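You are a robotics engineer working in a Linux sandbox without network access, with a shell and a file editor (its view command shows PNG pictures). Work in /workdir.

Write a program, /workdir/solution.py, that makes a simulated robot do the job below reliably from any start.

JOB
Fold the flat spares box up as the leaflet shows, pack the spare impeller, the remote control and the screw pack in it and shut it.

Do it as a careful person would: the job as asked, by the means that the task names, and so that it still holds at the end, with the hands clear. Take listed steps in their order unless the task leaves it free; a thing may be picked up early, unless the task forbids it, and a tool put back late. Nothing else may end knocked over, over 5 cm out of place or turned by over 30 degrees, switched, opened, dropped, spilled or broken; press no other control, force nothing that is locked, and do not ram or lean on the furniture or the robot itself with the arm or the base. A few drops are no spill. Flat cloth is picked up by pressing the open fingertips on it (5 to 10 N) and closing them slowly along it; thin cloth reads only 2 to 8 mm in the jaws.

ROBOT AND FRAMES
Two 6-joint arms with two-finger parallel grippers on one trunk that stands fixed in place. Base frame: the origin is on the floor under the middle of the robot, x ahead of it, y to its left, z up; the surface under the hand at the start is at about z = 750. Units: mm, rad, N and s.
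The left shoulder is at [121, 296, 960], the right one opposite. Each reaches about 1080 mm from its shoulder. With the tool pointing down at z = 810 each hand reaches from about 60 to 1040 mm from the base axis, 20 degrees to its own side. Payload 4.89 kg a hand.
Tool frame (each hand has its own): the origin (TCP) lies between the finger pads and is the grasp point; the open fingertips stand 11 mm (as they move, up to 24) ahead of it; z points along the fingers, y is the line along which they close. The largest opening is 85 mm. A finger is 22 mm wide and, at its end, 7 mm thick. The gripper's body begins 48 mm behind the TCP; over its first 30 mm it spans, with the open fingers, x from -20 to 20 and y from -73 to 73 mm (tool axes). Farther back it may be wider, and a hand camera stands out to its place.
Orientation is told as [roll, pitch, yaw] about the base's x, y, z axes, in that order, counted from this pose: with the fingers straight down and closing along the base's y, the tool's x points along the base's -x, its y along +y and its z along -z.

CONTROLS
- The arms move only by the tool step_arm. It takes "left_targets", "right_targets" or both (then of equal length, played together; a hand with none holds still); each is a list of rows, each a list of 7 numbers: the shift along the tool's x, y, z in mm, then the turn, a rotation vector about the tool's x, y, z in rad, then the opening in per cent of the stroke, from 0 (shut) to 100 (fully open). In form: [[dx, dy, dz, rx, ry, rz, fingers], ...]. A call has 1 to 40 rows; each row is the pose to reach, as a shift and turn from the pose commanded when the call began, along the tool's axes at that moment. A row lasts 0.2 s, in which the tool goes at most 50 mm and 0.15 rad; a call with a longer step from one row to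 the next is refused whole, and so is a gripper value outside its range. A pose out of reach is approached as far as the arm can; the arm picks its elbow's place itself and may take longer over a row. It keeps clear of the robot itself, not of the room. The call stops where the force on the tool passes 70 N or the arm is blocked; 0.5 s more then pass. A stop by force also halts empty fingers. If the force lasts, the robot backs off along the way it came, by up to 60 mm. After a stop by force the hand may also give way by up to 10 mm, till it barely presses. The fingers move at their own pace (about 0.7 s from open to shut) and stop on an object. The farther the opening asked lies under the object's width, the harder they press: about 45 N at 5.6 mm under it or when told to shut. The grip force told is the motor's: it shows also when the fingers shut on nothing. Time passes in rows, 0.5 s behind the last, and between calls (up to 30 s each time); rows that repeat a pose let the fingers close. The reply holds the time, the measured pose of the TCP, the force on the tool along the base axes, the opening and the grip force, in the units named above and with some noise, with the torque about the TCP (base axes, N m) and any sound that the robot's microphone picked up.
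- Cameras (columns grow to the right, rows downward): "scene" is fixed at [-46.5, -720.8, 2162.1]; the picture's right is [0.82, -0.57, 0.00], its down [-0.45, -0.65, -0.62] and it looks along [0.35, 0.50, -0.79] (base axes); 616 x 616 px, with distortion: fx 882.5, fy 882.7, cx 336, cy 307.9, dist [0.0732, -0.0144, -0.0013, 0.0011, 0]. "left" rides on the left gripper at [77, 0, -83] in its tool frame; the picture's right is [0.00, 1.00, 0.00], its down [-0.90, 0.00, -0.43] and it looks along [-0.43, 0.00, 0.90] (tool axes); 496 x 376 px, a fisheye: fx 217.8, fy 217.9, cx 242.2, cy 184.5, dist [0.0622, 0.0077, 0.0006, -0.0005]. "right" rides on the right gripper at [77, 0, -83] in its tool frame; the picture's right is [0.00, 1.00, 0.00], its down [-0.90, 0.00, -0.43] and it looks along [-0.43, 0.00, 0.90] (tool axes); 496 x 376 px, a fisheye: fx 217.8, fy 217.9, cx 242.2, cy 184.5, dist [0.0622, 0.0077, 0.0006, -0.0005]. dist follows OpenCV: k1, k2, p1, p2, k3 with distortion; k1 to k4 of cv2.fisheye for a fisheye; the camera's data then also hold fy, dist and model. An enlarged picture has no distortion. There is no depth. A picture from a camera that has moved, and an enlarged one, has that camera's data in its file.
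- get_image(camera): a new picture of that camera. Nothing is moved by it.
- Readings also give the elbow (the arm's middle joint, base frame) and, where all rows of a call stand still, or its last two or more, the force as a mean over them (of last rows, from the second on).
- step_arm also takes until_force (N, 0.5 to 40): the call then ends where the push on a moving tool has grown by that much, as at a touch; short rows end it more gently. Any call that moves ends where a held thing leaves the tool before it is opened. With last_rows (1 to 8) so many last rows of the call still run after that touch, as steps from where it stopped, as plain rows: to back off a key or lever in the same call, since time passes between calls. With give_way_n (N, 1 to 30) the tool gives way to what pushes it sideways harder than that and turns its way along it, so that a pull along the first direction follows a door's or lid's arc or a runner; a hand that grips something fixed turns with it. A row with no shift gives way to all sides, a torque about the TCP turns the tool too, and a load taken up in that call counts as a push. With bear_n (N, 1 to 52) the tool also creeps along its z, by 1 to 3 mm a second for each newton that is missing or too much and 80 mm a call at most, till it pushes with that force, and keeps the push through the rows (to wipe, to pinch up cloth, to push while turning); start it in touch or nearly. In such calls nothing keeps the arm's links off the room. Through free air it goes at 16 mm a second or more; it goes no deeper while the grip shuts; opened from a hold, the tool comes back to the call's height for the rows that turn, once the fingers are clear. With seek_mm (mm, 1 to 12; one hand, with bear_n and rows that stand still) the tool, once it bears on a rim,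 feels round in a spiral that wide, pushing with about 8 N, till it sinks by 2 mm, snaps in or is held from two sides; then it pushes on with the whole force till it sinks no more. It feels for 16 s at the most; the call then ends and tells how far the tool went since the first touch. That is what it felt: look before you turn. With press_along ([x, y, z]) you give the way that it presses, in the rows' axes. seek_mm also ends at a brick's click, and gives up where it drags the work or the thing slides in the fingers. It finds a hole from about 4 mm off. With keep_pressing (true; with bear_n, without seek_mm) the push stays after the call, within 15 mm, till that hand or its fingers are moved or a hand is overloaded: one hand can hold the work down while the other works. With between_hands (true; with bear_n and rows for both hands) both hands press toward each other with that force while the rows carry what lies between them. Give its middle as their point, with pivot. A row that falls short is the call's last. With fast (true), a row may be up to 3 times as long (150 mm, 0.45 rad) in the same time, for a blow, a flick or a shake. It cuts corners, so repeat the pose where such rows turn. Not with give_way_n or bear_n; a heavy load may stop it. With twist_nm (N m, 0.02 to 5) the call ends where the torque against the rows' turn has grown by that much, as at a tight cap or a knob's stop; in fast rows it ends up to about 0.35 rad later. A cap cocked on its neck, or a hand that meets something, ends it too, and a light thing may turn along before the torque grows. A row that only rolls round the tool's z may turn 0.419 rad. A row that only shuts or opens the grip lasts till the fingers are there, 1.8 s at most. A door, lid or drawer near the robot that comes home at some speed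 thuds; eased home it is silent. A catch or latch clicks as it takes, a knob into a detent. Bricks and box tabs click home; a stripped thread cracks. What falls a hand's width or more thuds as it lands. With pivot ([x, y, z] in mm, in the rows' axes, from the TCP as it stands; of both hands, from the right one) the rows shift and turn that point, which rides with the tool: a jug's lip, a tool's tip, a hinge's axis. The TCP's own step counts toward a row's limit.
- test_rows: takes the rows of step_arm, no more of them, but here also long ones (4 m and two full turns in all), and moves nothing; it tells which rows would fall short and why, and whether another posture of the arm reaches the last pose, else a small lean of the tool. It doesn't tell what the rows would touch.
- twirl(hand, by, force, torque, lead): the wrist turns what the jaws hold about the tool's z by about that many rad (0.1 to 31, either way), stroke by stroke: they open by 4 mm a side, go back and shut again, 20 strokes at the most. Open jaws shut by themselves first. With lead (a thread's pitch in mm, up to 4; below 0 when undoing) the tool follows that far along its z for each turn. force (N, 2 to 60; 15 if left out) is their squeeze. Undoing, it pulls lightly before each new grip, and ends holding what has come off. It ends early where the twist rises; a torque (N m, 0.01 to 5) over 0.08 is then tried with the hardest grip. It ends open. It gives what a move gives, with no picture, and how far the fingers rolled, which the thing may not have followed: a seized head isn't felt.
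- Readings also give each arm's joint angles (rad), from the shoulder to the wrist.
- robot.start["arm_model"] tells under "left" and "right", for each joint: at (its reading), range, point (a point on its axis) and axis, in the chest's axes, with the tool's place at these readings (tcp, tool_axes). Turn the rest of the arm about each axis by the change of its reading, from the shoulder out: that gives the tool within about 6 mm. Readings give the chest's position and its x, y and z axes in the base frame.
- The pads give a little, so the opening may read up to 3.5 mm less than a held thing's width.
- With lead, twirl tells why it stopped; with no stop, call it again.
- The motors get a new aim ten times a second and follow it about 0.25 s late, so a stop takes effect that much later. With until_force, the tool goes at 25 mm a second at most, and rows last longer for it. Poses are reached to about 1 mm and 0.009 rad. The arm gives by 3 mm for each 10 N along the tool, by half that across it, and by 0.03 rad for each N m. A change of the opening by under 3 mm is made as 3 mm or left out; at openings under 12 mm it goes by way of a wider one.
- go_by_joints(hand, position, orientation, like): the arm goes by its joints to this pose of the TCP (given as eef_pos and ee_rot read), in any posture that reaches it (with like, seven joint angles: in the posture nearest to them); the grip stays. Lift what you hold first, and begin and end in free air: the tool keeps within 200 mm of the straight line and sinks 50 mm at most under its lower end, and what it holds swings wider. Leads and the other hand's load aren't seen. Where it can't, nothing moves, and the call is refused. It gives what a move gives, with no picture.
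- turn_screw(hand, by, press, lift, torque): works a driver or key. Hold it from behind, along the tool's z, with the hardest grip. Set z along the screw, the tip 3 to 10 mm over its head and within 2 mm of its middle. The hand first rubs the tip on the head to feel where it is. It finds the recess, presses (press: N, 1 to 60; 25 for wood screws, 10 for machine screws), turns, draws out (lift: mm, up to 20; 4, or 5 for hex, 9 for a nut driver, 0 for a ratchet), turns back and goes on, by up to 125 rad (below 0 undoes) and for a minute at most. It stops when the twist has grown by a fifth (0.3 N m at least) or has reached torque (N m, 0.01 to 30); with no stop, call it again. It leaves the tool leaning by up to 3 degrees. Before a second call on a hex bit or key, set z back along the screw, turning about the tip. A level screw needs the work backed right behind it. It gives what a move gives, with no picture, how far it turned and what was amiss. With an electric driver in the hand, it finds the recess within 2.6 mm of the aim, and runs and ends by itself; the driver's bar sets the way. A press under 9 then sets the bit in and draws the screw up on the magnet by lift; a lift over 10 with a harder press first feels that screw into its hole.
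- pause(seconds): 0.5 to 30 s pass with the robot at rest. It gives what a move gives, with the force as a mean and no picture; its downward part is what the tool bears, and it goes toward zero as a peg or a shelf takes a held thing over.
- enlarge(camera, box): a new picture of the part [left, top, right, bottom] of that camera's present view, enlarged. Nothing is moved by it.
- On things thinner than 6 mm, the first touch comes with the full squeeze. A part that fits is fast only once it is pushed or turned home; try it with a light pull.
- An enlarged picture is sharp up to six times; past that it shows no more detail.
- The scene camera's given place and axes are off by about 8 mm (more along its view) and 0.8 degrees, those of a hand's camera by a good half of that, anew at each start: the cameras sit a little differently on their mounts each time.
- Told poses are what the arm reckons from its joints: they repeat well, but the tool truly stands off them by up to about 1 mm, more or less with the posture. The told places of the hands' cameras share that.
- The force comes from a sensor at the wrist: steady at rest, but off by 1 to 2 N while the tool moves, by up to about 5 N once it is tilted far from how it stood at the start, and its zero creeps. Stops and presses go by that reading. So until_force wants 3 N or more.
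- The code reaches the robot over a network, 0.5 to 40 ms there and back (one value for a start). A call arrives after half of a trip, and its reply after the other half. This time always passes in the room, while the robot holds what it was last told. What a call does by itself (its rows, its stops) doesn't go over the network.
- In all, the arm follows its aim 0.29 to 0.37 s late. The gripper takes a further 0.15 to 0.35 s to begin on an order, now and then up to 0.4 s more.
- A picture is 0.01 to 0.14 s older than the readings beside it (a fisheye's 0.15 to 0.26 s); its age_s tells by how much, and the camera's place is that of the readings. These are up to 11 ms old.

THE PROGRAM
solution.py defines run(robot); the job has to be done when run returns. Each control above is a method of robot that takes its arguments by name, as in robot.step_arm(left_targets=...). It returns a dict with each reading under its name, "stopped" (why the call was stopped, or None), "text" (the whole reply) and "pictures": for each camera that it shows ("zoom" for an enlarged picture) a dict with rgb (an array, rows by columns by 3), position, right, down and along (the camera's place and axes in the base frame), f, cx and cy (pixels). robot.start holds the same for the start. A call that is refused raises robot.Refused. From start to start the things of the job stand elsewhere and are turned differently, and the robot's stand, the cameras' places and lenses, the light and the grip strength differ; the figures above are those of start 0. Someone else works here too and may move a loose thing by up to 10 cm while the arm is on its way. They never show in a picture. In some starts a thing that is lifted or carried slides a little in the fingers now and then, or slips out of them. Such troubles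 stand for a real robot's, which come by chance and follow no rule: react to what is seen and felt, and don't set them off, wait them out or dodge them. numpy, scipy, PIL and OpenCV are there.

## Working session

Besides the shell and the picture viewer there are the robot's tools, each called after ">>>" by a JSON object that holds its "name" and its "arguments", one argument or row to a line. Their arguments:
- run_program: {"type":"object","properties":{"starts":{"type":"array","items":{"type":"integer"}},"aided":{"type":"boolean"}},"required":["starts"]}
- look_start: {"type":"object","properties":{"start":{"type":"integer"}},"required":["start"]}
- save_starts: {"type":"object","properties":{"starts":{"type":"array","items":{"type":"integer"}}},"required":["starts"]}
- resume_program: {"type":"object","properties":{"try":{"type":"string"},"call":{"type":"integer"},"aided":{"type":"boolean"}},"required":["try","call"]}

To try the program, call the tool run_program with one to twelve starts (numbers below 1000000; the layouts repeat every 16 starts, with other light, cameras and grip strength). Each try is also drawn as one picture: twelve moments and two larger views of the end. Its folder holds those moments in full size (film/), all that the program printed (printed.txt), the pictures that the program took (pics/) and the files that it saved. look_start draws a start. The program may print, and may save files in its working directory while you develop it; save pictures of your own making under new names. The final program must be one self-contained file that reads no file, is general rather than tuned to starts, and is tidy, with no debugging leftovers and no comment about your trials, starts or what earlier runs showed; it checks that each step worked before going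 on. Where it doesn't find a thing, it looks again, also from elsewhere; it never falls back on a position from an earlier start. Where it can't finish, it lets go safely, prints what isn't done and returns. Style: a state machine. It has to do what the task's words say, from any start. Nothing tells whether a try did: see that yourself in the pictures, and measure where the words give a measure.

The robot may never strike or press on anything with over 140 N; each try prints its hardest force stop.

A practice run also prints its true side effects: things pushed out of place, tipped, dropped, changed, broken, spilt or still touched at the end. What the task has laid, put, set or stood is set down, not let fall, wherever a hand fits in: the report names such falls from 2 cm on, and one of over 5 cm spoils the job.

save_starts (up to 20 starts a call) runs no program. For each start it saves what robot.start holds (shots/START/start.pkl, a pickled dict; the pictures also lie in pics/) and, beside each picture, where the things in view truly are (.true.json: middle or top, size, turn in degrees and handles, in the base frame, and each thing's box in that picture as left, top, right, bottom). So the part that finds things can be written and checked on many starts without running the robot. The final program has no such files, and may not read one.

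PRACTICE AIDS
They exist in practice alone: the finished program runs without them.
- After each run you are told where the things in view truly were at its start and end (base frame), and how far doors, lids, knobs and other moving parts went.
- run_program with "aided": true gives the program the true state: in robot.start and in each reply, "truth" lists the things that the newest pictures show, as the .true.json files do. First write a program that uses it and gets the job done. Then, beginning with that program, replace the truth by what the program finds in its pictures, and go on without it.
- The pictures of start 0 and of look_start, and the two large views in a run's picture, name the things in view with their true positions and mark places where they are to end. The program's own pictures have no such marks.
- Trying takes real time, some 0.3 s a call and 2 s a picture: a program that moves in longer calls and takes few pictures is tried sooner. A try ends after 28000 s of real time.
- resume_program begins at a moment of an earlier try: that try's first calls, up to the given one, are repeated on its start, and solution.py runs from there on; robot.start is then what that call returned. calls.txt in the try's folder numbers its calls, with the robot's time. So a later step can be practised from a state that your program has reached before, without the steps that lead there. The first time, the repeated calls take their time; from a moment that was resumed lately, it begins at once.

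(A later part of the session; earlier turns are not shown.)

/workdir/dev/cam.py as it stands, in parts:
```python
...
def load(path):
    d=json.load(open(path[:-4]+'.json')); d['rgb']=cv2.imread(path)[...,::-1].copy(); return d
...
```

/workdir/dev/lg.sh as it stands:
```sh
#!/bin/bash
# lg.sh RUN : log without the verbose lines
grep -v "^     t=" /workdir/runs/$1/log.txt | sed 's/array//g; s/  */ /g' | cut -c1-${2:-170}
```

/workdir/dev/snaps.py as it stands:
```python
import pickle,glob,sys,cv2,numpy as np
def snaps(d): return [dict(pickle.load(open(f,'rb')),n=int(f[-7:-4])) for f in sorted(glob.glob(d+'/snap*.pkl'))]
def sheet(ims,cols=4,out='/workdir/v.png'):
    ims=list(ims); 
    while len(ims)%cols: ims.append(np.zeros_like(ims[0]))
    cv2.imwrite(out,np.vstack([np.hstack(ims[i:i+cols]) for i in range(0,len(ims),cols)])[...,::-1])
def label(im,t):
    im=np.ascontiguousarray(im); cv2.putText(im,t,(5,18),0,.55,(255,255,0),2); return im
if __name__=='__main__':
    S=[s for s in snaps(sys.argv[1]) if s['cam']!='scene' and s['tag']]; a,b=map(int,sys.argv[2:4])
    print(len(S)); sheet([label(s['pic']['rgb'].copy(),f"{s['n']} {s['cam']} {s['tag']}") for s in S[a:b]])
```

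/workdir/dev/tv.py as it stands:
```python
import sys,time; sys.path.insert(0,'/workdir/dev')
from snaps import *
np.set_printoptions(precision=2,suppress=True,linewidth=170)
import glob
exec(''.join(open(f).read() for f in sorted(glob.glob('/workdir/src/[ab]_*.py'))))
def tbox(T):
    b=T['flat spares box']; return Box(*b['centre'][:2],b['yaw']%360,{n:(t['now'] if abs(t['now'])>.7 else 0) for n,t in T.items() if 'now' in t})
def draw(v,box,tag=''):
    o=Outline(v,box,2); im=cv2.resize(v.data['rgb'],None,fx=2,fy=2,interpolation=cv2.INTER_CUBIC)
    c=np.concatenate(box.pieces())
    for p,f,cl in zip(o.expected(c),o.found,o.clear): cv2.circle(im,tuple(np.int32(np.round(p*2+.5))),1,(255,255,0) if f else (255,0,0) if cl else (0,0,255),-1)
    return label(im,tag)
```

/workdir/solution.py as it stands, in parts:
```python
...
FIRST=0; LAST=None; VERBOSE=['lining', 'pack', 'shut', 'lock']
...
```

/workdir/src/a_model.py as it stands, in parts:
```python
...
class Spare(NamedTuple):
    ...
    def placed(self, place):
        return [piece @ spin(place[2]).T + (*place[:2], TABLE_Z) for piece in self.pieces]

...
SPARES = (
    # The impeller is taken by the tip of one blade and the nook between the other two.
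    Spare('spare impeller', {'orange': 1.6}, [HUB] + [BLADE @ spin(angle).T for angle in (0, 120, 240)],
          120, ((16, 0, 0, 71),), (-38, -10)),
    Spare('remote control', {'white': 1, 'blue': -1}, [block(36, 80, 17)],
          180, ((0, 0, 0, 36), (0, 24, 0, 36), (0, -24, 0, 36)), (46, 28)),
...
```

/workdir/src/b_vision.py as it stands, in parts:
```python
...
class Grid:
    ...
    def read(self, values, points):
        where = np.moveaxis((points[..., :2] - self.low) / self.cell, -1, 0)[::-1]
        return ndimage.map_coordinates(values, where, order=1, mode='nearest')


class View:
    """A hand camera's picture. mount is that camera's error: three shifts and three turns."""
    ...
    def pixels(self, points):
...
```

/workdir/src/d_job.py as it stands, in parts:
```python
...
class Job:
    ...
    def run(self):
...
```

```bash
cd /workdir && dev/lg.sh 047_start10 140 | head -100
```

```text
== finding the flat box t=0 call=0
 survey #12 t=28 [794.3 -15.5 190.3] err[-0.7 -0.5 0.3] ag0.98
== lining the flat box up t=28 call=29
 find_bo #14 t=31 [793.9 -15.3 190.4] err[-1.1 -0.3 0.4] ag0.99
 find_bo #16 t=36 [794.4 -14.1 190.4] err[-0.6 0.9 0.4] ag0.99
 find_bo #18 t=49 [771.4 -35.8 193.2] err[-0.6 0.2 0.2] ag0.99
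 find_bo #20 t=53 [771.6 -35.3 193.2] err[-0.4 0.7 0.2] ag0.98
 find_bo #22 t=66 [754.8 -51.8 195.1] err[-1.2 0.2 0.1] ag0.99
 find_bo #24 t=70 [755. -51.3 195.1] err[-1. 0.7 0.1] ag0.98
 find_bo #26 t=90 [ 625.4 -120.8 179.5] err[-0.6 0.2 -0.5] ag0.99
== the side walls t=90 call=81
 inspect #27 t=104 [ 625.7 -122. 179.5] err[-0.3 -1. -0.5] ag1.00
 inspect #28 t=138 [ 626.2 -122.3 179.3] err[ 0.2 -0.3 0.3] ag0.96 ls=87/86 lfe=-11/-11 lbe=-11/-11
 inspect #29 t=151 [ 626.4 -122.3 179.3] err[ 0.4 -0.3 0.3] ag0.99
 inspect #30 t=186 [ 628.1 -122.8 179.6] err[ 0.1 -0.8 -0.4] ag0.96 rs=87/87 rfe=-14/-14 rbe=-13/-14
== the front ears t=190 call=128
 inspect #31 t=202 [ 628.2 -122.2 179.7] err[-0.8 -0.2 -0.3] ag0.97
 inspect #32 t=240 [ 628.7 -122.1 179.8] err[-0.3 -0.1 -0.2] ag0.95 ls=81/80 lfe=82/81 rs=84/83 rfe=84/81
== the front wall t=240 call=147
 inspect #33 t=242 [ 628.6 -122.6 179.8] err[-0.4 -0.6 -0.2] ag0.96
 inspect #34 t=272 [ 629.4 -123. 179.8] err[ 0.4 -0. -0.2] ag0.94 fw=46/46 wt=4/4 iw=15/14
== locking the inner wall t=272 call=163
 ! heard: click, click
 inspect #35 t=322 [ 629.5 -121.8 179.8] err[ 0.5 0.2 -0.2] ag0.95 fw=90/90 wt=81/81 iw=98/98 ls=90/89 lfe=84/90 rs=89/89 rfe=87/90
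== the back ears t=325 call=191
 inspect #36 t=336 [ 629.2 -121.3 179.9] err[ 0.2 0.7 -0.1] ag1.00 lfe=90/90 rfe=90/90
 inspect #37 t=375 [ 629.7 -121.4 179.9] err[-0.3 0.6 -0.1] ag1.00 lbe=84/87 rbe=84/85
== the lid flap t=377 call=211
 inspect #38 t=386 [ 630.2 -122. 179.8] err[ 0.2 0. -0.2] ag1.00
 inspect #39 t=416 [ 630.3 -122.1 179.8] err[ 0.3 -0.1 -0.2] ag1.00 lf=64/62
== the lid wings t=416 call=232
 inspect #40 t=430 [ 630.4 -123.3 179.8] err[ 0.4 -1.3 -0.2] ag0.98
 inspect #41 t=464 [ 630.3 -123.7 179.8] err[ 0.3 -1.7 -0.2] ag0.99 llw=94/93
 inspect #42 t=474 [ 630.4 -123.4 179.8] err[ 0.4 -1.4 -0.2] ag0.99
 inspect #43 t=508 [ 631.4 -123.9 179.9] err[ 0.4 -1.9 -0.1] ag0.98 rlw=94/93
== the back wall t=509 call=277
 inspect #44 t=522 [ 631.4 -122.6 180. ] err[ 0.4 -0.6 -0. ] ag1.00
 inspect #45 t=543 [ 631.6 -122.3 179.7] err[-0.4 0.7 -0.3] ag0.99 bw=31/33
== packing one spare t=543 call=294
 inspect #46 t=552 [ 631.5 -121.7 179.7] err[-0.5 1.3 -0.3] ag1.00
 spare #47 1.53 [943. 275. 110.] true[949.0, 273.0, 760.0] -12.0 tilt0
 spare #48 2.03 [945. 276. 108.5] true[949.0, 273.0, 760.0] -12.0 tilt0
 spare #48 2.02 [945. 276. 108.5] true[949.0, 273.0, 760.0] -12.0 tilt0
packing one spare: a finger has come down on something
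 low agreement 0.16 #50
 find_bo #50 t=573 [ 631.5 -121.7 179.7] err[-0.5 1.3 -0.3] ag0.16
== packing one spare t=573 call=316
 inspect #51 t=580 [ 631.8 -121.5 179.7] err[-0.2 1.5 -0.3] ag1.00
 spare #52 1.59 [943. 275. 108.5] true[948.0, 272.0, 760.0] -12.0 tilt0
 spare #53 1.99 [944. 276. 110.] true[948.0, 272.0, 760.0] -12.0 tilt0
 spare #53 2.00 [945. 276. 107.] true[948.0, 272.0, 760.0] -12.0 tilt0
 inspect #54 t=610 [ 631.4 -121.4 179.7] err[-0.6 1.6 -0.3] ag1.00 bw=29/30
 spare #54 1.31 [ 679.4 -110.4 27. ] true[678.0, -110.0, 763.0] 27.0 tilt0
== packing a second spare t=610 call=339
 inspect #55 t=613 [ 631.5 -121.5 179.7] err[-0.5 1.5 -0.3] ag1.00
 spare #55 1.30 [ 679.5 -110.5 27. ] true[678.0, -110.0, 763.0] 27.0 tilt0
 remote #56 1.74 [834. 382. 154.5] true[833.0, 383.0, 758.0] 155.0 tilt0
 remote #57 1.77 [833. 383. 155.5] true[833.0, 383.0, 758.0] 155.0 tilt0
 remote #57 1.77 [833. 383. 155.5] true[833.0, 383.0, 758.0] 155.0 tilt0
 play: stopped in row 3 (left hand): the held thing left the tool; [('left', ([833., 383., 786.]), ([245.5, 0. , 0. ]))] pack
 ! stopped in row 3 (left hand): the held thing left the tool; the commanded pose is now the measured one
packing a second spare: stopped in row 3 (left hand): the held thing left the tool; the commanded pose is now the measured one
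 low agreement 0.19 #59
 find_bo #59 t=641 [ 631.5 -121.5 179.7] err[-0.5 1.5 -0.3] ag0.19
== packing a second spare t=641 call=365
 inspect #60 t=648 [ 631.4 -121.5 179.7] err[-0.6 1.5 -0.3] ag1.00
 spare #60 1.31 [ 679.4 -110.5 27. ] true[678.0, -110.0, 763.0] 27.0 tilt0
 remote #61 1.75 [832. 383. 157.] true[832.0, 383.0, 758.0] 156.0 tilt0
 remote #62 1.76 [831. 383. 157.] true[832.0, 383.0, 758.0] 156.0 tilt0
 remote #62 1.76 [831. 383. 157.] true[832.0, 383.0, 758.0] 156.0 tilt0
 inspect #63 t=680 [ 631.7 -121.6 179.7] err[-0.3 1.4 -0.3] ag0.99
 spare #63 1.29 [ 678.7 -110.6 27. ] true[678.0, -110.0, 763.0] 27.0 tilt0
 remote #63 1.67 [ 587.7 -148.6 90. ] true[587.0, -148.0, 761.0] 90.0 tilt0
== packing the third spare t=680 call=388
 inspect #64 t=683 [ 631.4 -121.8 179.7] err[-0.6 1.2 -0.3] ag1.00
 spare #64 1.30 [ 679.4 -109.8 27. ] true[678.0, -110.0, 763.0] 27.0 tilt0
 remote #64 1.67 [ 586.4 -148.8 90. ] true[587.0, -148.0, 761.0] 90.0 tilt0
 screw #65 1.52 [712. 285. -1.5] true[711.0, 285.0, 760.0] -92.0 tilt0
 screw #66 1.61 [710. 285. -1.5] true[711.0, 285.0, 760.0] -92.0 tilt0
 screw #66 1.61 [710. 285. -1.5] true[711.0, 285.0, 760.0] -92.0 tilt0
 inspect #67 t=722 [ 631.5 -121.8 179.7] err[-0.5 1.2 -0.3] ag1.00
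 spare #67 1.29 [ 679.5 -110.8 27. ] true[678.0, -110.0, 763.0] 27.0 tilt0
 remote #67 1.67 [ 586.5 -147.8 90. ] true[587.0, -148.0, 761.0] 90.0 tilt0
 screw #67 1.35 [583.5 -91.8 0. ] true[584.0, -92.0, 763.0] 90.0 tilt0
== shutting the lid t=722 call=414
 inspect #68 t=732 [ 631.8 -122.4 179.7] err[-0.2 0.6 -0.3] ag1.00
 inspect #69 t=788 [ 631.9 -121.9 179.7] err[-0.1 0.1 -0.3] ag1.00 bw=90/30 lid=91/92 lf=88/88
The box is folded, packed and shut.
```

View /workdir/runs/047_start10/film.png

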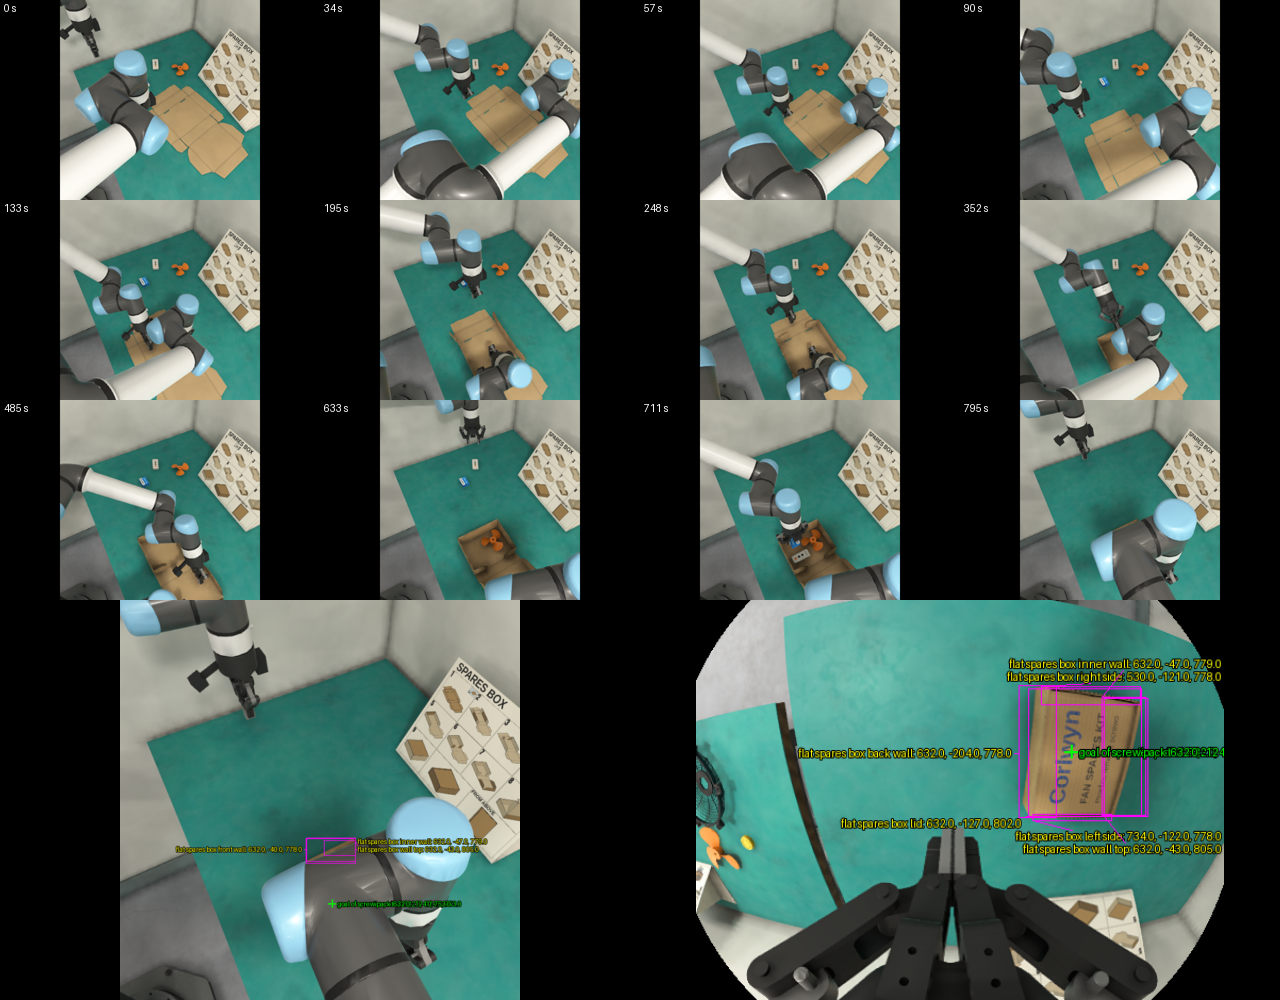

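```bash
cd /workdir
f() { sed 's/array//g; s/  */ /g' | cut -c1-150; }; awk '/== lining/{f=1} /== the side/{f=0} f' runs/047_start10/log.txt | f | sed -n '4,12p;22,32p'; awk '/== packing one/{f=1} f' runs/047_start10/log.txt | f | sed -n '5,12p;27,38p;47,56p'; awk '/== shutting/{f=1} f' runs/047_start10/log.txt | f | tail -19
```

```text
 find_bo #16 t=36 [794.4 -14.1 190.4] err[-0.6 0.9 0.4] ag0.99
 t=38 l [ 124.3 -149.6 8. ] F[0.2 0.1 0.4] g0/21 r [-140.3 152.1 11. ] F[-0. 0.4 0.5] g0/29
 t=40 l [ 124.2 -149.7 0.3] F[0.7 0.5 0.7] g0/22
 t=42 r [-140. 152. 2.7] F[-0.1 0.3 1.3] g0/29
 t=43 l [ 115.6 -144.6 0.3] F[ 3.1 -1.5 4. ] g0/22 r [-130.5 147.7 2. ] F[-1.5 1.7 1.9] g0/29
 t=46 l [ 177.5 -119.5 0.2] F[-1.6 -2.1 2.4] g0/22 r [-68.5 171.6 3. ] F[-4.3 -1.2 6.7] g0/31
 t=47 l [ 185.6 -122.4 159.8] F[0.4 0.1 0.4] g0/22 r [-74.1 175.6 159.2] F[-0.6 0.3 -0.5] g0/29
 find_bo #18 t=49 [771.4 -35.8 193.2] err[-0.6 0.2 0.2] ag0.99
 t=51 l [ 123.8 -150.3 100.3] F[0.4 0. 0.6] g0/21 r [-141.4 150.2 101. ] F[-0. 0.3 -0.2] g0/29
 find_bo #24 t=70 [755. -51.3 195.1] err[-1. 0.7 0.1] ag0.98
 t=72 l [ 125.1 -150.3 8.1] F[ 0.4 -0. 0.2] g0/21 r [-140.8 151.3 9.1] F[-0.4 0. 0. ] g0/29
 t=73 l [ 124.2 -149.9 0.4] F[0.8 0.1 1.2] g0/21
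 t=75 r [-140.7 151.1 0.8] F[-0.5 0.1 0.6] g0/29
 t=77 l [ 114.7 -145.1 0.2] F[ 2.8 -1.2 4. ] g0/22 r [-130.9 146.7 0.3] F[-1. 2. 2.] g0/29
 t=79 l [ 178.6 -131.7 0.4] F[-1.9 -1. 3.3] g0/22 r [-67. 159.9 0.2] F[-3.6 -1. 3.5] g0/29
 t=82 l [ 242.5 -118. 0.3] F[-1.2 -0.9 2.6] g0/21 r [ -3.3 173.3 0.3] F[-4.9 -1.3 4.3] g0/29
 t=85 l [ 208.1 -137.1 0.3] F[-1.4 0.4 2.4] g0/22 r [ 38.1 202.8 0.2] F[-2.9 0.4 2. ] g0/30
 t=86 l [ 219.6 -139.7 0.5] F[-2.9 1.2 4.1] g0/21 r [ 59.3 206.6 0.3] F[-4.5 -0.9 4.6] g0/29
 t=88 l [ 226.7 -144.7 160.2] F[0.4 0.3 0. ] g0/21 r [ 54. 212. 158.9] F[ 0. 0.1 -0.9] g0/30
 find_bo #26 t=90 [ 625.4 -120.8 179.5] err[-0.6 0.2 -0.5] ag0.99
 inspect #46 t=552 [ 631.5 -121.7 179.7] err[-0.5 1.3 -0.3] ag1.00
 t=555 l [-127.1 -412.2 210. ] F[0.2 0.3 0.6] g0/33
 spare #47 1.53 [943. 275. 110.] true[949.0, 273.0, 760.0] -12.0 tilt0
 t=558 l [-300.8 -384. 66.7] F[0.6 0.5 0.7] g85/0
 spare #48 2.03 [945. 276. 108.5] true[949.0, 273.0, 760.0] -12.0 tilt0
 spare #48 2.02 [945. 276. 108.5] true[949.0, 273.0, 760.0] -12.0 tilt0
 t=561 l [-302.8 -386. 38.9] F[1. 0.7 0.6] g85/0
 t=563 l [-303.4 -386.2 14.7] F[ 1.4 -0.1 2.9] g85/1
 t=586 l [-297.6 -385.9 65.4] F[0.1 0.3 0.2] g85/0
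 spare #53 1.99 [944. 276. 110.] true[948.0, 272.0, 760.0] -12.0 tilt0
 spare #53 2.00 [945. 276. 107.] true[948.0, 272.0, 760.0] -12.0 tilt0
 t=589 l [-298.5 -386.8 38.4] F[0.6 0.7 0.8] g85/0
 t=591 l [-298. -387. 6.4] F[0.7 0.7 0.5] g85/0
 t=592 l [-298.1 -386.6 7.3] F[-0. 0.8 3. ] g70/12
 t=593 l [-298.1 -386.6 7.3] F[-0.1 0.6 3.1] g70/12
 t=596 l [-298.6 -386.6 36.1] F[0.3 0.4 0.4] g70/12
 t=601 l [-38. 7.1 75.4] F[0.4 0.6 0.5] g70/12
 t=604 l [-37.7 7.5 10.1] F[-0. 0.9 2. ] g70/12
 t=606 l [-37.6 7.4 10.1] F[-0. 0.8 0.9] g78/0
 t=607 l [-38. 6.6 110. ] F[ 0.6 0.5 -0.1] g78/0
 t=617 l [-125.2 -414.6 207.5] F[0.1 0.5 0.2] g0/23
 remote #56 1.74 [834. 382. 154.5] true[833.0, 383.0, 758.0] 155.0 tilt0
 t=621 l [-197.6 -505.8 62.3] F[0.3 0.8 0.4] g52/0
 remote #57 1.77 [833. 383. 155.5] true[833.0, 383.0, 758.0] 155.0 tilt0
 remote #57 1.77 [833. 383. 155.5] true[833.0, 383.0, 758.0] 155.0 tilt0
 t=623 l [-196.9 -506.6 34.3] F[-0.1 0.7 0.3] g52/0
 t=625 l [-196.8 -506.4 2.5] F[0.4 0.5 1. ] g52/0
 t=627 l [-197. -506.7 2.2] F[0.5 0.9 0.4] g36/19
 t=628 l [-197. -506.7 2.2] F[0.5 0.8 0.3] g36/19
 play: stopped in row 3 (left hand): the held thing left the tool; [('left', ([833., 383., 786.]), ([245.5, 0. , 0. ]))] pack
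 t=756 l [ 0.6 -79.7 66.6] F[-0.4 0.1 -1.7] g0/33
 t=757 l [ -0.4 -134.9 85.5] F[-0.2 0.5 -1.2] g0/33
 t=759 r [-0.8 59.2 56.6] F[0.8 3.9 1.6] g62/0 l [ -0.3 -101.8 113.3] F[-0.1 -0.2 -0.6] g0/33
 t=762 l [ -0.5 -72.6 83.2] F[-0.3 -3. -0.1] g0/31
 t=765 r [-1.4 57.7 49.2] F[2.2 4. 7.5] g63/3 l [ 0.1 -79.6 62.8] F[ 0. -2.9 -0.2] g0/31
 t=766 l [ -0.3 -150.5 120.1] F[ 0.2 0.7 -0.8] g0/33
 t=768 r [-1.3 57.1 43.8] F[1.2 2.1 3.8] g63/1
 t=768 r [-1.4 56.7 40.3] F[1.2 2.1 3.6] g63/1
 t=770 r [-1.5 56.6 37.8] F[1. 1.8 4.3] g63/2
 t=779 r [-0.5 62.2 49. ] F[ 0.2 1.3 -0.3] g62/0
 t=781 r [ 0.8 250.7 280.8] F[ 0.1 1.4 -0.6] g62/0
 t=787 r [-44.6 170.4 280.8] F[ 0.9 1. -0.4] g0/30
 inspect #69 t=788 [ 631.9 -121.9 179.7] err[-0.1 0.1 -0.3] ag1.00 bw=90/30 lid=91/92 lf=88/88
 t=789 l [ -0.2 -161.7 147.9] F[ 0.1 0.6 -1. ] g0/33
 t=790 l [ -0.2 -162. 157.6] F[-0.2 0.9 -1.1] g0/34
 t=793 l [ 14. -352. 270.4] F[0.6 0.6 0.2] g0/33
 t=794 r [ 10.9 208.3 269.8] F[ 0.4 0.7 -0.3] g0/29
 t=795 l [ 13.9 -351.9 270. ] F[0.5 0.7 0.7] g0/33
The box is folded, packed and shut.
```

```bash
cd /workdir && cat > dev/t6.py <<'EOF'
exec(open('/workdir/dev/tv.py').read())
def crop(run,n,name,r=90,true=True,place=None):
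    s=pickle.load(open(f'/workdir/runs/{run}/snap{n:03d}.pkl','rb')); v=View(s['pic'],s['mount']); t=s['truth'][name]; c=v.pixels(np.array(t['centre'])).astype(int)
    k=400/(2*r); o=c-r; pad=lambda a:np.pad(a,((r,r),(r,r),(0,0)))[c[1]:c[1]+2*r,c[0]:c[0]+2*r]
    im=cv2.resize(pad(s['pic']['rgb']),(400,400),interpolation=cv2.INTER_CUBIC)
    m=np.zeros_like(s['pic']['rgb'])
    for a,col in (('green',(0,120,0)),('card',(140,110,60)),('white',(255,255,255)),('blue',(0,0,255)),('orange',(255,120,0))): m[getattr(v,a)]=col
    sp=[x for x in SPARES if x.name==name][0]
    for pc in sp.placed((*t['centre'][:2],t['yaw']+(90 if 'screw' in name else 0))):
        cv2.polylines(im,[cv2.convexHull(np.int32(np.round((v.pixels(pc+(0,0,t['foot_top_z'][0]-750))-o+.5)*k)))],True,(255,255,0),1)
    return label(im,f'{run[:3]} {n}'),cv2.resize(pad(m),(400,400),interpolation=cv2.INTER_NEAREST)
if __name__=='__main__':
    A=[crop('047_start10',67,'spare impeller',100),crop('047_start10',48,'spare impeller',80),crop('044_start11',58,'spare impeller',80)]
    sheet([a[0] for a in A]+[a[1] for a in A],3)
EOF
python3 dev/t6.py
```

```text
(no output)
```

View /workdir/v.png

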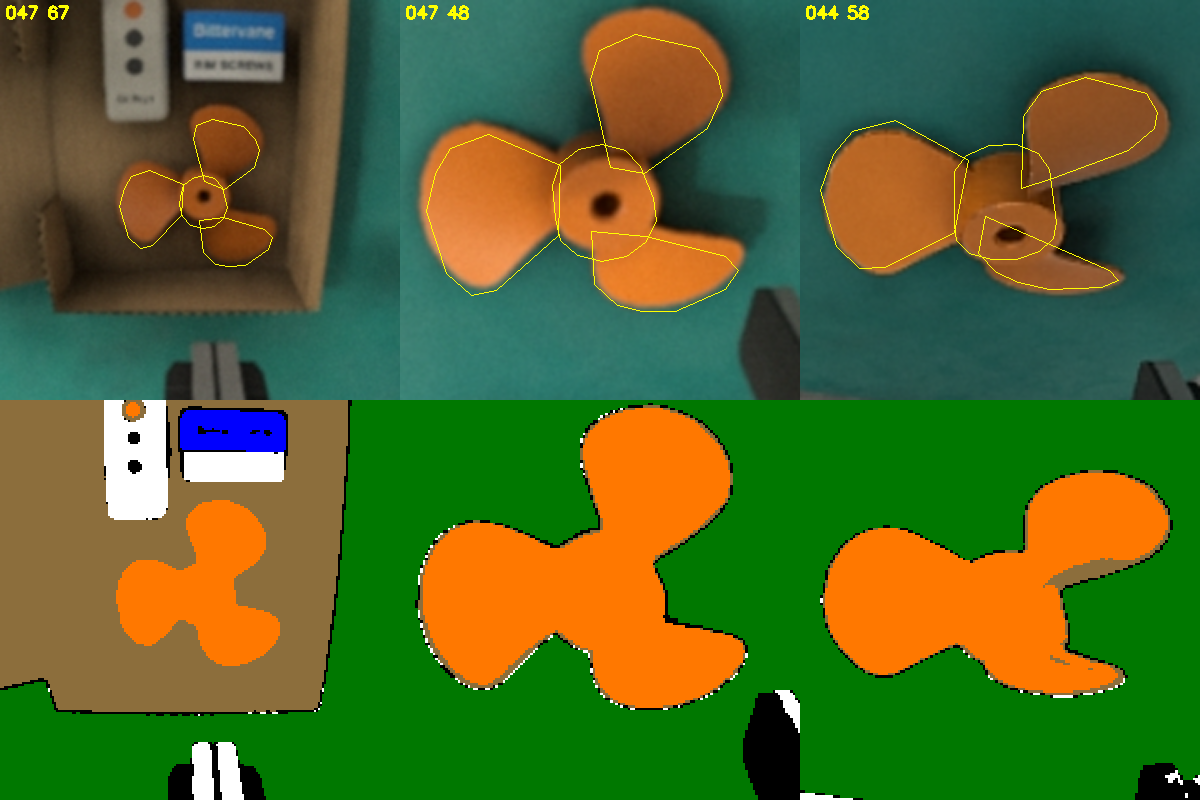

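```bash
cd /workdir && wc -l src/*.py && cat src/a_model.py
```

```text
  186 src/a_model.py
  254 src/b_vision.py
  247 src/c_robot.py
  536 src/d_job.py
  181 src/e_pack.py
 1404 total
"""Fold the flat spares box, pack the three spares in it and shut it.

The job is a state machine (class Job) that follows the leaflet. The hand cameras match a
hinged model of the card to its outline on the green table; that gives the box's place and
the angle of each fold, so that every state can check its work. One hand holds the card
down while the other creases it, well past the right angle because card springs back.

Units are mm, N, s and degrees. The box frame has its origin on the table under the middle
of the floor, y toward the lid and z up.
"""
import math
from contextlib import suppress
from functools import partial
from itertools import product
from typing import NamedTuple

import cv2
import numpy as np
from scipy import ndimage
from scipy.optimize import least_squares
from scipy.spatial.transform import Rotation

TABLE_Z = 750.0
UP = np.array([0.0, 0.0, 1.0])


class Trouble(Exception):
    """A step has not worked."""


class Slip(Trouble):
    """What the fingers held has left them."""


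def sind(angle):
    return np.sin(np.radians(angle))


def cosd(angle):
    return np.cos(np.radians(angle))


def polar(angle):
    return np.array([cosd(angle), sind(angle)])


def spin(angle):
    """Matrix of a turn about the vertical."""
    c, s = polar(angle)
    return np.array([[c, -s, 0], [s, c, 0], [0, 0, 1]])


def tween(keys, steps):
    """So many even steps from each key to the next."""
    keys = np.array(keys, float)
    return [a + (b - a) * i / steps for a, b in zip(keys, keys[1:]) for i in range(1, steps + 1)]


# ---------------------------------------------------------------- the box

CARD = 3.0                      # thickness
HALF_X, HALF_Y = 101.5, 81.5    # floor, from its middle to the creases
WALL, WALL_TOP, INNER = 53.2, 6.6, 51.4
LID, FLAP, WING = 153.1, 44.2, 45.0
LID_X, EAR_Y = 97.0, 78.3
FLAP_Y = HALF_Y + WALL + LID
BLANK_MIDDLE = 68.0             # y of the middle of the flat blank
FAR, NEAR = -1, 1               # signs of x once the blank is lined up
SIDE_NAME = {FAR: 'left', NEAR: 'right'}


def strip(y0, half0, y1, half1):
    return [(-half0, y0), (half0, y0), (half1, y1), (-half1, y1)]


def panel_table():
    """Per panel: its parent, a point of its crease, the way it points when flat, its outline."""
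    panels = {
        'floor': (None, (0, 0), (0, 1), strip(-81.5, 101.5, 81.5, 101.5)),
        'front wall': ('floor', (0, -81.5), (0, -1), strip(-81.5, 102.7, -134.7, 102.7)),
        'wall top': ('front wall', (0, -134.7), (0, -1), strip(-134.7, 102.7, -141.3, 102.7)),
        'inner wall': ('wall top', (0, -141.3), (0, -1), strip(-141.3, 98.5, -194, 95.7)),
        'back wall': ('floor', (0, 81.5), (0, 1), strip(81.5, 101.5, 134.7, 101.5)),
        'lid': ('back wall', (0, 134.7), (0, 1), strip(134.7, 97, 287.8, 97)),
        'lid flap': ('lid', (0, 287.8), (0, 1), strip(287.8, 92, 332, 80.5)),
    }
    side = np.array([(101.5, -78.3), (154.7, -78.3), (154.7, 78.3), (101.5, 78.3)])
    ear = np.array([(104.5, 78.3), (152.7, 78.3), (152.7, 118), (142.5, 138), (104.5, 138)])
    wing = np.array([(97, 140.5), (107.5, 143), (115.5, 149), (125.5, 161.5), (134, 175),
                     (142, 190), (142, 263), (97, 281)])
    for sx, name in SIDE_NAME.items():
        panels[f'{name} side'] = ('floor', (sx * HALF_X, 0), (sx, 0), side * (sx, 1))
        panels[f'{name} lid wing'] = ('lid', (sx * LID_X, 0), (sx, 0), wing * (sx, 1))
        for sy, end in ((-1, 'front'), (1, 'back')):
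            panels[f'{name} {end} ear'] = (f'{name} side', (0, sy * EAR_Y), (0, sy), ear * (sx, sy))
    return panels


PANELS = panel_table()


class Box:
    """The box's place on the table and the angle of each crease."""

    def __init__(self, x, y, yaw, angles=()):
        self.place = np.array([x, y, yaw], float)
        self.angles = {**dict.fromkeys(PANELS, 0.0), **dict(angles)}
        self.origin, self.yaw, self.axes = np.array([x, y, TABLE_Z]), yaw, spin(yaw)

    def bent(self, angles):
        return Box(*self.place, {**self.angles, **angles})

    def moved(self, place):
        return Box(*place, self.angles)

    def point(self, x, y, z):
        return self.origin + self.axes @ (x, y, z)

    def way(self, x, y, z):
        return self.axes @ (x, y, z)

    def local(self, point):
        return (point - self.origin) @ self.axes

    def contains(self, point):
        x, y, _ = self.local(np.append(point, TABLE_Z))
        return abs(x) < HALF_X and abs(y) < HALF_Y

    def footprint(self):
        """The floor's outline, with the room that a hand needs beside a wall."""
        return np.array([self.point(x, y, 0)[:2] for x, y in strip(-HALF_Y - 15, HALF_X + 15, HALF_Y + 15, HALF_X + 15)])

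    def stance(self, heading, lean_x=0.0, lean_y=0.0):
        """A hand's stance (see attitude), given for the lined-up box and turned along with it."""
        return np.array([heading + self.yaw - 180, *self.way(lean_x, lean_y, 0)[:2]])

    def pieces(self):
        """Per panel, the corners of both its faces in the base frame."""
        frames, pieces = {None: (self.axes, self.origin)}, []
        for name, (parent, crease, way, outline) in PANELS.items():
            axes, origin = frames[parent]
            if self.angles[name]:
                axis = np.array([way[1], -way[0], 0]) * math.radians(self.angles[name])
                turn, pivot = Rotation.from_rotvec(axis).as_matrix(), np.array([*crease, CARD / 2])
                axes, origin = axes @ turn, origin + axes @ (pivot - turn @ pivot)
            frames[name] = axes, origin
            pieces.append(np.array([(x, y, z) for z in (0, CARD) for x, y in outline]) @ axes.T + origin)
        return pieces


# ---------------------------------------------------------------- the spares

class Spare(NamedTuple):
    """A thing to pack. Its place is x, y and its turn."""
    name: str
    colours: dict       # how much each colour speaks for it
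    pieces: list        # corners of its convex pieces
    symmetry: int       # the turn after which it looks the same
    grips: tuple        # each the fingertips' middle (x, y), the turn of their closing line and the width
    spot: tuple         # its usual place in the box

    def placed(self, place):
        return [piece @ spin(place[2]).T + (*place[:2], TABLE_Z) for piece in self.pieces]

    def footprint(self, place):
        return [cv2.convexHull(np.float32(piece[:, :2]))[:, 0] for piece in self.placed(place)]


def block(x, y, z):
    return np.array(list(product((-x / 2, x / 2), (-y / 2, y / 2), (0, z))))


HUB = np.array([(*14.5 * polar(angle), z) for angle in range(0, 360, 30) for z in (0, 20)])
BLADE = np.array([(13, 7.5, 17), (31, 27, 19), (38.5, 29.5, 19), (46.5, 23.5, 16), (52.5, 5, 10),
                  (50, -6, 6), (45.5, -13, 3), (34.5, -17, 1), (12.5, -8.5, 3)])
SPARES = (
    # The impeller is taken by the tip of one blade and the nook between the other two.
    Spare('spare impeller', {'orange': 1.6}, [HUB] + [BLADE @ spin(angle).T for angle in (0, 120, 240)],
          120, ((16, 0, 0, 71),), (-38, -10)),
    Spare('remote control', {'white': 1, 'blue': -1}, [block(36, 80, 17)],
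          180, ((0, 0, 0, 36), (0, 24, 0, 36), (0, -24, 0, 36)), (46, 28)),
    Spare('screw pack', {'blue': 1, 'white': 0.25}, [block(38, 55, 20)],
          180, ((0, 0, 0, 38), (0, 0, 90, 55)), (50, -28)),
)
```

```bash
cd /workdir && cat src/b_vision.py
```

```text
# ---------------------------------------------------------------- seeing

class Grid:
    """Square cells on the table; rows run along y and columns along x."""

    def __init__(self, low, high, cell):
        self.low, self.cell = np.array(low[:2], float), cell
        self.points = np.dstack(np.meshgrid(np.arange(low[0], high[0], cell), np.arange(low[1], high[1], cell)))
        self.shape = self.points.shape[:2]

    @classmethod
    def around(cls, point, radius, cell):
        return cls(np.subtract(point[:2], radius), np.add(point[:2], radius + cell / 2), cell)

    def fill(self, polygons):
        mask = np.zeros(self.shape, np.uint8)
        for polygon in polygons:
            cv2.fillPoly(mask, [np.int32(np.round((polygon - self.low) / self.cell * 16))], 1, shift=4)
        return mask

    def read(self, values, points):
        where = np.moveaxis((points[..., :2] - self.low) / self.cell, -1, 0)[::-1]
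        return ndimage.map_coordinates(values, where, order=1, mode='nearest')


class View:
    """A hand camera's picture. mount is that camera's error: three shifts and three turns."""

    def __init__(self, picture, mount):
        self.data, self.mount = picture, mount
        self.told_axes = np.column_stack([picture[key] for key in ('right', 'down', 'along')])
        self.rgb = cv2.GaussianBlur(np.float32(picture['rgb']), (0, 0), 0.7)
        r, g, b = cv2.split(self.rgb)
        total, bright = r + g + b + 20, self.rgb.max(2)
        self.blue = (b > 1.14 * g) & (b - r > 0.12 * total)
        self.green = (g - r > 0.1 * total) & ~self.blue
        self.orange = ndimage.binary_dilation((r > 1.42 * g) & (r - b > 0.3 * total)) & ~self.green
        self.card = (r > g) & (r - b > 0.08 * total) & ~self.orange
        self.white = (np.ptp(self.rgb, axis=2) < 0.22 * bright) & (bright > 70) & ~self.card

    @property
    def eye(self):
        return self.data['position'] + self.told_axes @ self.mount[:3]

    def pixels(self, points):
        axes = self.told_axes @ Rotation.from_rotvec(np.radians(self.mount[3:])).as_matrix()
        ray = (points - self.eye) @ axes
        aside = np.hypot(ray[..., 0], ray[..., 1]) + 1e-9
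        angle = np.arctan2(aside, ray[..., 2])
        angle = angle * np.polyval([*self.data['dist'][::-1], 1], angle ** 2)
        focal, centre = (self.data['f'], self.data['fy']), (self.data['cx'], self.data['cy'])
        return ray[..., :2] * (angle / aside)[..., None] * focal + centre

    @staticmethod
    def sample(image, pixels):
        return cv2.remap(np.float32(image), np.float32(pixels), None, cv2.INTER_LINEAR)

    def from_above(self, image, grid):
        """The image as it lies on the table."""
        return self.sample(image, self.pixels(np.dstack([grid.points, np.full(grid.shape, TABLE_Z)])))

    def shadow(self, points):
        """The places on the table that these points hide from the camera."""
        eye = self.eye
        drop = np.maximum(eye[2] - points[:, 2:], 10)
        return eye[:2] + (points[:, :2] - eye[:2]) * (eye[2] - TABLE_Z) / drop

    def shadows(self, pieces):
        return [cv2.convexHull(np.float32(self.shadow(piece)))[:, 0] for piece in pieces]

    def card_map(self, grid):
        return self.from_above(np.float32(self.card) - self.green, grid)


def best_match(evidence, grid, view, pieces_at, around, turns, rim):
    """Best place (x, y, turn) of a thing in a map that is +1 on its colour and -1 off it.

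    pieces_at gives its pieces for a place; they are drawn as the view would show them at
    the spot `around`. Also returns the score, 2 at the most.
    """
    best = None, -np.inf
    for turn in turns:
        shape = [shadow - around for shadow in view.shadows(pieces_at((*around, turn)))]
        radius = math.ceil((max(np.abs(polygon).max() for polygon in shape) + rim) / grid.cell)
        inside = Grid.around((0, 0), radius * grid.cell, grid.cell).fill(shape)
        ring = (cv2.distanceTransform(1 - inside, cv2.DIST_L2, 3) * grid.cell <= rim) & (inside == 0)
        scores = cv2.matchTemplate(np.pad(np.float32(evidence), radius),
                                   np.float32(inside / inside.sum() - ring / ring.sum()), cv2.TM_CCORR)
        _, score, _, (column, row) = cv2.minMaxLoc(scores)
        if score > best[1]:
            best = np.array([*grid.points[row, column], turn]), score
    return best


def search_box(views, box, turns, radius):
    """Coarse place of the box, folded as it is, within a radius of where it is taken to be."""
    grid = Grid.around(box.origin, radius + 300, 4)
    evidence = np.clip(sum(view.card_map(grid) for view in views), -1, 1)
    place, _ = best_match(evidence, grid, views[0], lambda place: box.moved(place).pieces(),
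                          box.origin[:2], box.yaw + np.array(turns), 16)
    return box.moved((*place[:2], place[2] % 360))


def find_spare(view, spare, region):
    """The spare's place (x, y, turn) within a grid, or None if the view doesn't show it."""
    image = sum(weight * getattr(view, colour) for colour, weight in spare.colours.items()) - 1.0 * (view.green | view.card)
    place, grid, turns = view.eye, region, np.arange(0, spare.symmetry, 10)
    for step in (10, 1.5, None):
        place, score = best_match(view.from_above(image, grid), grid, view, spare.placed, place[:2], turns, 7)
        if step:
            grid, turns = Grid.around(place, 100, 1), place[2] + step * np.arange(-6, 7)
    return place if score > 1.25 else None


def find_spares(view, region):
    """The footprint of each spare that the view shows within a grid, by name."""
    places = ((spare, find_spare(view, spare, region)) for spare in SPARES)
    return {spare.name: spare.footprint(place) for spare, place in places if place is not None}


def crowding(centre, polygons):
    """A measure of how far sets of points come within 4 mm of these polygons."""
    grid = Grid.around(centre, 200, 2)
    taken = grid.fill(polygons)
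    taken[0, 0] = 1
    closeness = np.maximum(0, 4 - ndimage.distance_transform_edt(1 - taken) * grid.cell)
    return lambda points: grid.read(closeness, points).sum(-1)


def outline_points(view, box, margin):
    """Points of the box's outline, each as two corners and the share of the way between them."""
    corners = np.concatenate(box.pieces())
    flat = view.shadow(corners)
    ends = np.cumsum([0] + [2 * len(panel[3]) for panel in PANELS.values()])
    hulls = [a + cv2.convexHull(np.float32(flat[a:b]), returnPoints=False)[:, 0] for a, b in zip(ends, ends[1:])]
    rows = []
    for hull in hulls:
        for i, j in zip(hull, np.roll(hull, -1)):
            count = int(np.linalg.norm(corners[j] - corners[i]) / 4)
            rows += [(i, j, k / count) for k in range(1, count)]
    first, second, share = (np.array(column) for column in zip(*rows))
    edge = flat[second] - flat[first]
    outward = edge[:, ::-1] * (1, -1) / (np.hypot(*edge.T)[:, None] + 1e-9)
    spots = flat[first] + edge * share[:, None]
    probes = spots + outward * np.array([0.5, margin / 2, margin])[:, None, None]
    hidden = np.zeros(len(spots), bool)
    for hull in hulls:
        sides = np.roll(flat[hull], -1, 0) - flat[hull]
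        offset = probes[:, :, None] - flat[hull]
        hidden |= (sides[:, 0] * offset[..., 1] >= sides[:, 1] * offset[..., 0]).all(2).any(0)
    return first[~hidden], second[~hidden], share[~hidden, None]


class Outline:
    """The box's expected outline in one view, paired with the card's edge as found there."""

    def __init__(self, view, box, reach):
        self.view = view
        self.first, self.second, self.share = outline_points(view, box, reach + 4)
        corners = np.concatenate(box.pieces())
        pixels = self.expected(corners)
        along = self.expected(corners, 0.01) - pixels
        self.normals = along[:, ::-1] * (-1, 1) / (np.hypot(*along.T)[:, None] + 1e-9)
        offsets = np.arange(-reach - 3, reach + 3.1, 0.5)
        scan = pixels[:, None] + self.normals[:, None] * offsets[:, None]
        green, card = view.sample(view.green, scan), view.sample(view.card, scan)
        level = view.sample(view.rgb[..., 1] - view.rgb[..., 0], scan)
        crossing = (card[:, :-12] > 0.5) & (green[:, 12:] > 0.5)
        slope = (level[:, 8:-4] - level[:, 4:-8]) * crossing
        peak = np.clip(slope.argmax(1), 1, slope.shape[1] - 2)
        before, top, after = (slope[np.arange(len(peak)), peak + k] for k in (-1, 0, 1))
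        self.found = (before > 0) & (after > 0) & (top >= np.maximum(before, after))
        shift = offsets[6 + peak] + 0.25 * (after - before) / np.maximum(2 * top - before - after, 1e-6)
        self.edge = pixels + self.normals * shift[:, None]
        self.clear = (np.maximum(green, card)[:, [0, -1]] > 0.5).all(1)

    def expected(self, corners, further=0.0):
        a, b = corners[self.first], corners[self.second]
        return self.view.pixels(a + (b - a) * (self.share + further))

    def misfit(self, corners):
        """Distances in pixels between the expected outline and the edge found."""
        return ((self.edge - self.expected(corners)) * self.normals).sum(1)[self.found]


def fit_box(views, box, mounts=(), reaches=(8, 4, 2)):
    """Refine the box's place, its creased angles and the given camera mounts.

    Returns the box and the share of its outline in sight that agrees with the pictures.
    """
    creased = [name for name, angle in box.angles.items() if angle]
    prior = np.concatenate([box.place, [box.angles[name] for name in creased], np.zeros(6 * len(mounts))])
    spread = np.array([10, 10, 3] + [1.5] * len(creased) + [5, 5, 5, 0.5, 0.5, 0.5] * len(mounts))

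    def adopt(values):
        for mount, part in zip(mounts, values[3 + len(creased):].reshape(-1, 6)):
            mount[:] = part
        return Box(*values[:3], zip(creased, values[3:]))

    def misfits(values):
        corners = np.concatenate(adopt(values).pieces())
        return np.concatenate([outline.misfit(corners) for outline in outlines])

    values = np.concatenate([prior[:3 + len(creased)], *mounts])
    for reach in reaches:
        outlines = [Outline(view, adopt(values), reach) for view in views]
        values = least_squares(lambda v: np.append(misfits(v), (v - prior) / spread), values,
                               loss='soft_l1', f_scale=reach / 4, max_nfev=8).x
    in_sight = sum((outline.clear | outline.found).sum() for outline in outlines)
    agreement = (np.abs(misfits(values)) < 1.5).sum() / max(in_sight, 80)
    return adopt(values), agreement


def likeliest(view, box, guesses):
    """Of several guesses at some creases' angles, the one that covers the card seen best."""
    grid = Grid.around(box.point(0, BLANK_MIDDLE, 0), 450, 1.5)
    evidence = view.card_map(grid)
    return max(guesses, key=lambda guess: (evidence * grid.fill(view.shadows(box.bent(guess).pieces()))).sum())


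class Room:
    """The table's edges and what stands on it: wherever no view shows green or the blank."""

    LEAFLET_SLOPE, LEAFLET_HEIGHT = 0.5, 280

    def __init__(self, views, blank):
        self.grid = grid = Grid((150, -760), (1500, 760), 4)
        xs, ys = grid.points[0, :, 0], grid.points[:, 0, 1]
        free = ndimage.binary_dilation(grid.fill([p[:len(p) // 2, :2] for p in blank.pieces()]), iterations=3)
        for view in views:
            free |= view.from_above(view.green, grid) > 0.6
        free = ndimage.binary_opening(free, np.ones((2, 2)))
        self.near = np.median(xs[free[np.abs(ys) < 300].argmax(1)])
        middle = free[:, (xs > self.near + 80) & (xs < self.near + 400)]
        self.wall = np.median(ys[::-1][middle[::-1].argmax(0)])
        gaps = ~middle[::-1] & (ys[::-1, None] < -350)
        self.right = np.median(np.where(gaps.any(0), ys[::-1][gaps.argmax(0)], ys[0]))
        rows = (ys > self.right + 30) & (ys < self.wall - 30)
        bulky = ndimage.binary_opening(~free, np.ones((19, 19))) & (xs > self.near + 400)
        self.row_y, self.row_end = ys[rows], xs[bulky[rows].argmax(1)]
        self.far = self.row_end.max()
        self.spacing = ndimage.distance_transform_edt(free | (xs < self.near + 20)) * grid.cell
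        self.top = Grid((self.near, self.right), (self.far, self.wall), 3)

    def clearance(self, beads):
        """Least distance of these balls from the side wall, the back wall and the leaflet."""
        x, y, z, radius = beads.T
        beside = np.abs(y[:, None] - self.row_y) < radius[:, None] + 4
        foot = np.where(beside, self.row_end, np.inf).min(1)
        leaflet = foot + self.LEAFLET_SLOPE * (z - TABLE_Z) - x - 1.1 * radius
        leaflet = np.maximum(leaflet, z - radius - TABLE_Z - self.LEAFLET_HEIGHT)
        return min(leaflet.min(), (self.far - x - radius).min(), (self.wall + 8 - y - radius).min())
```

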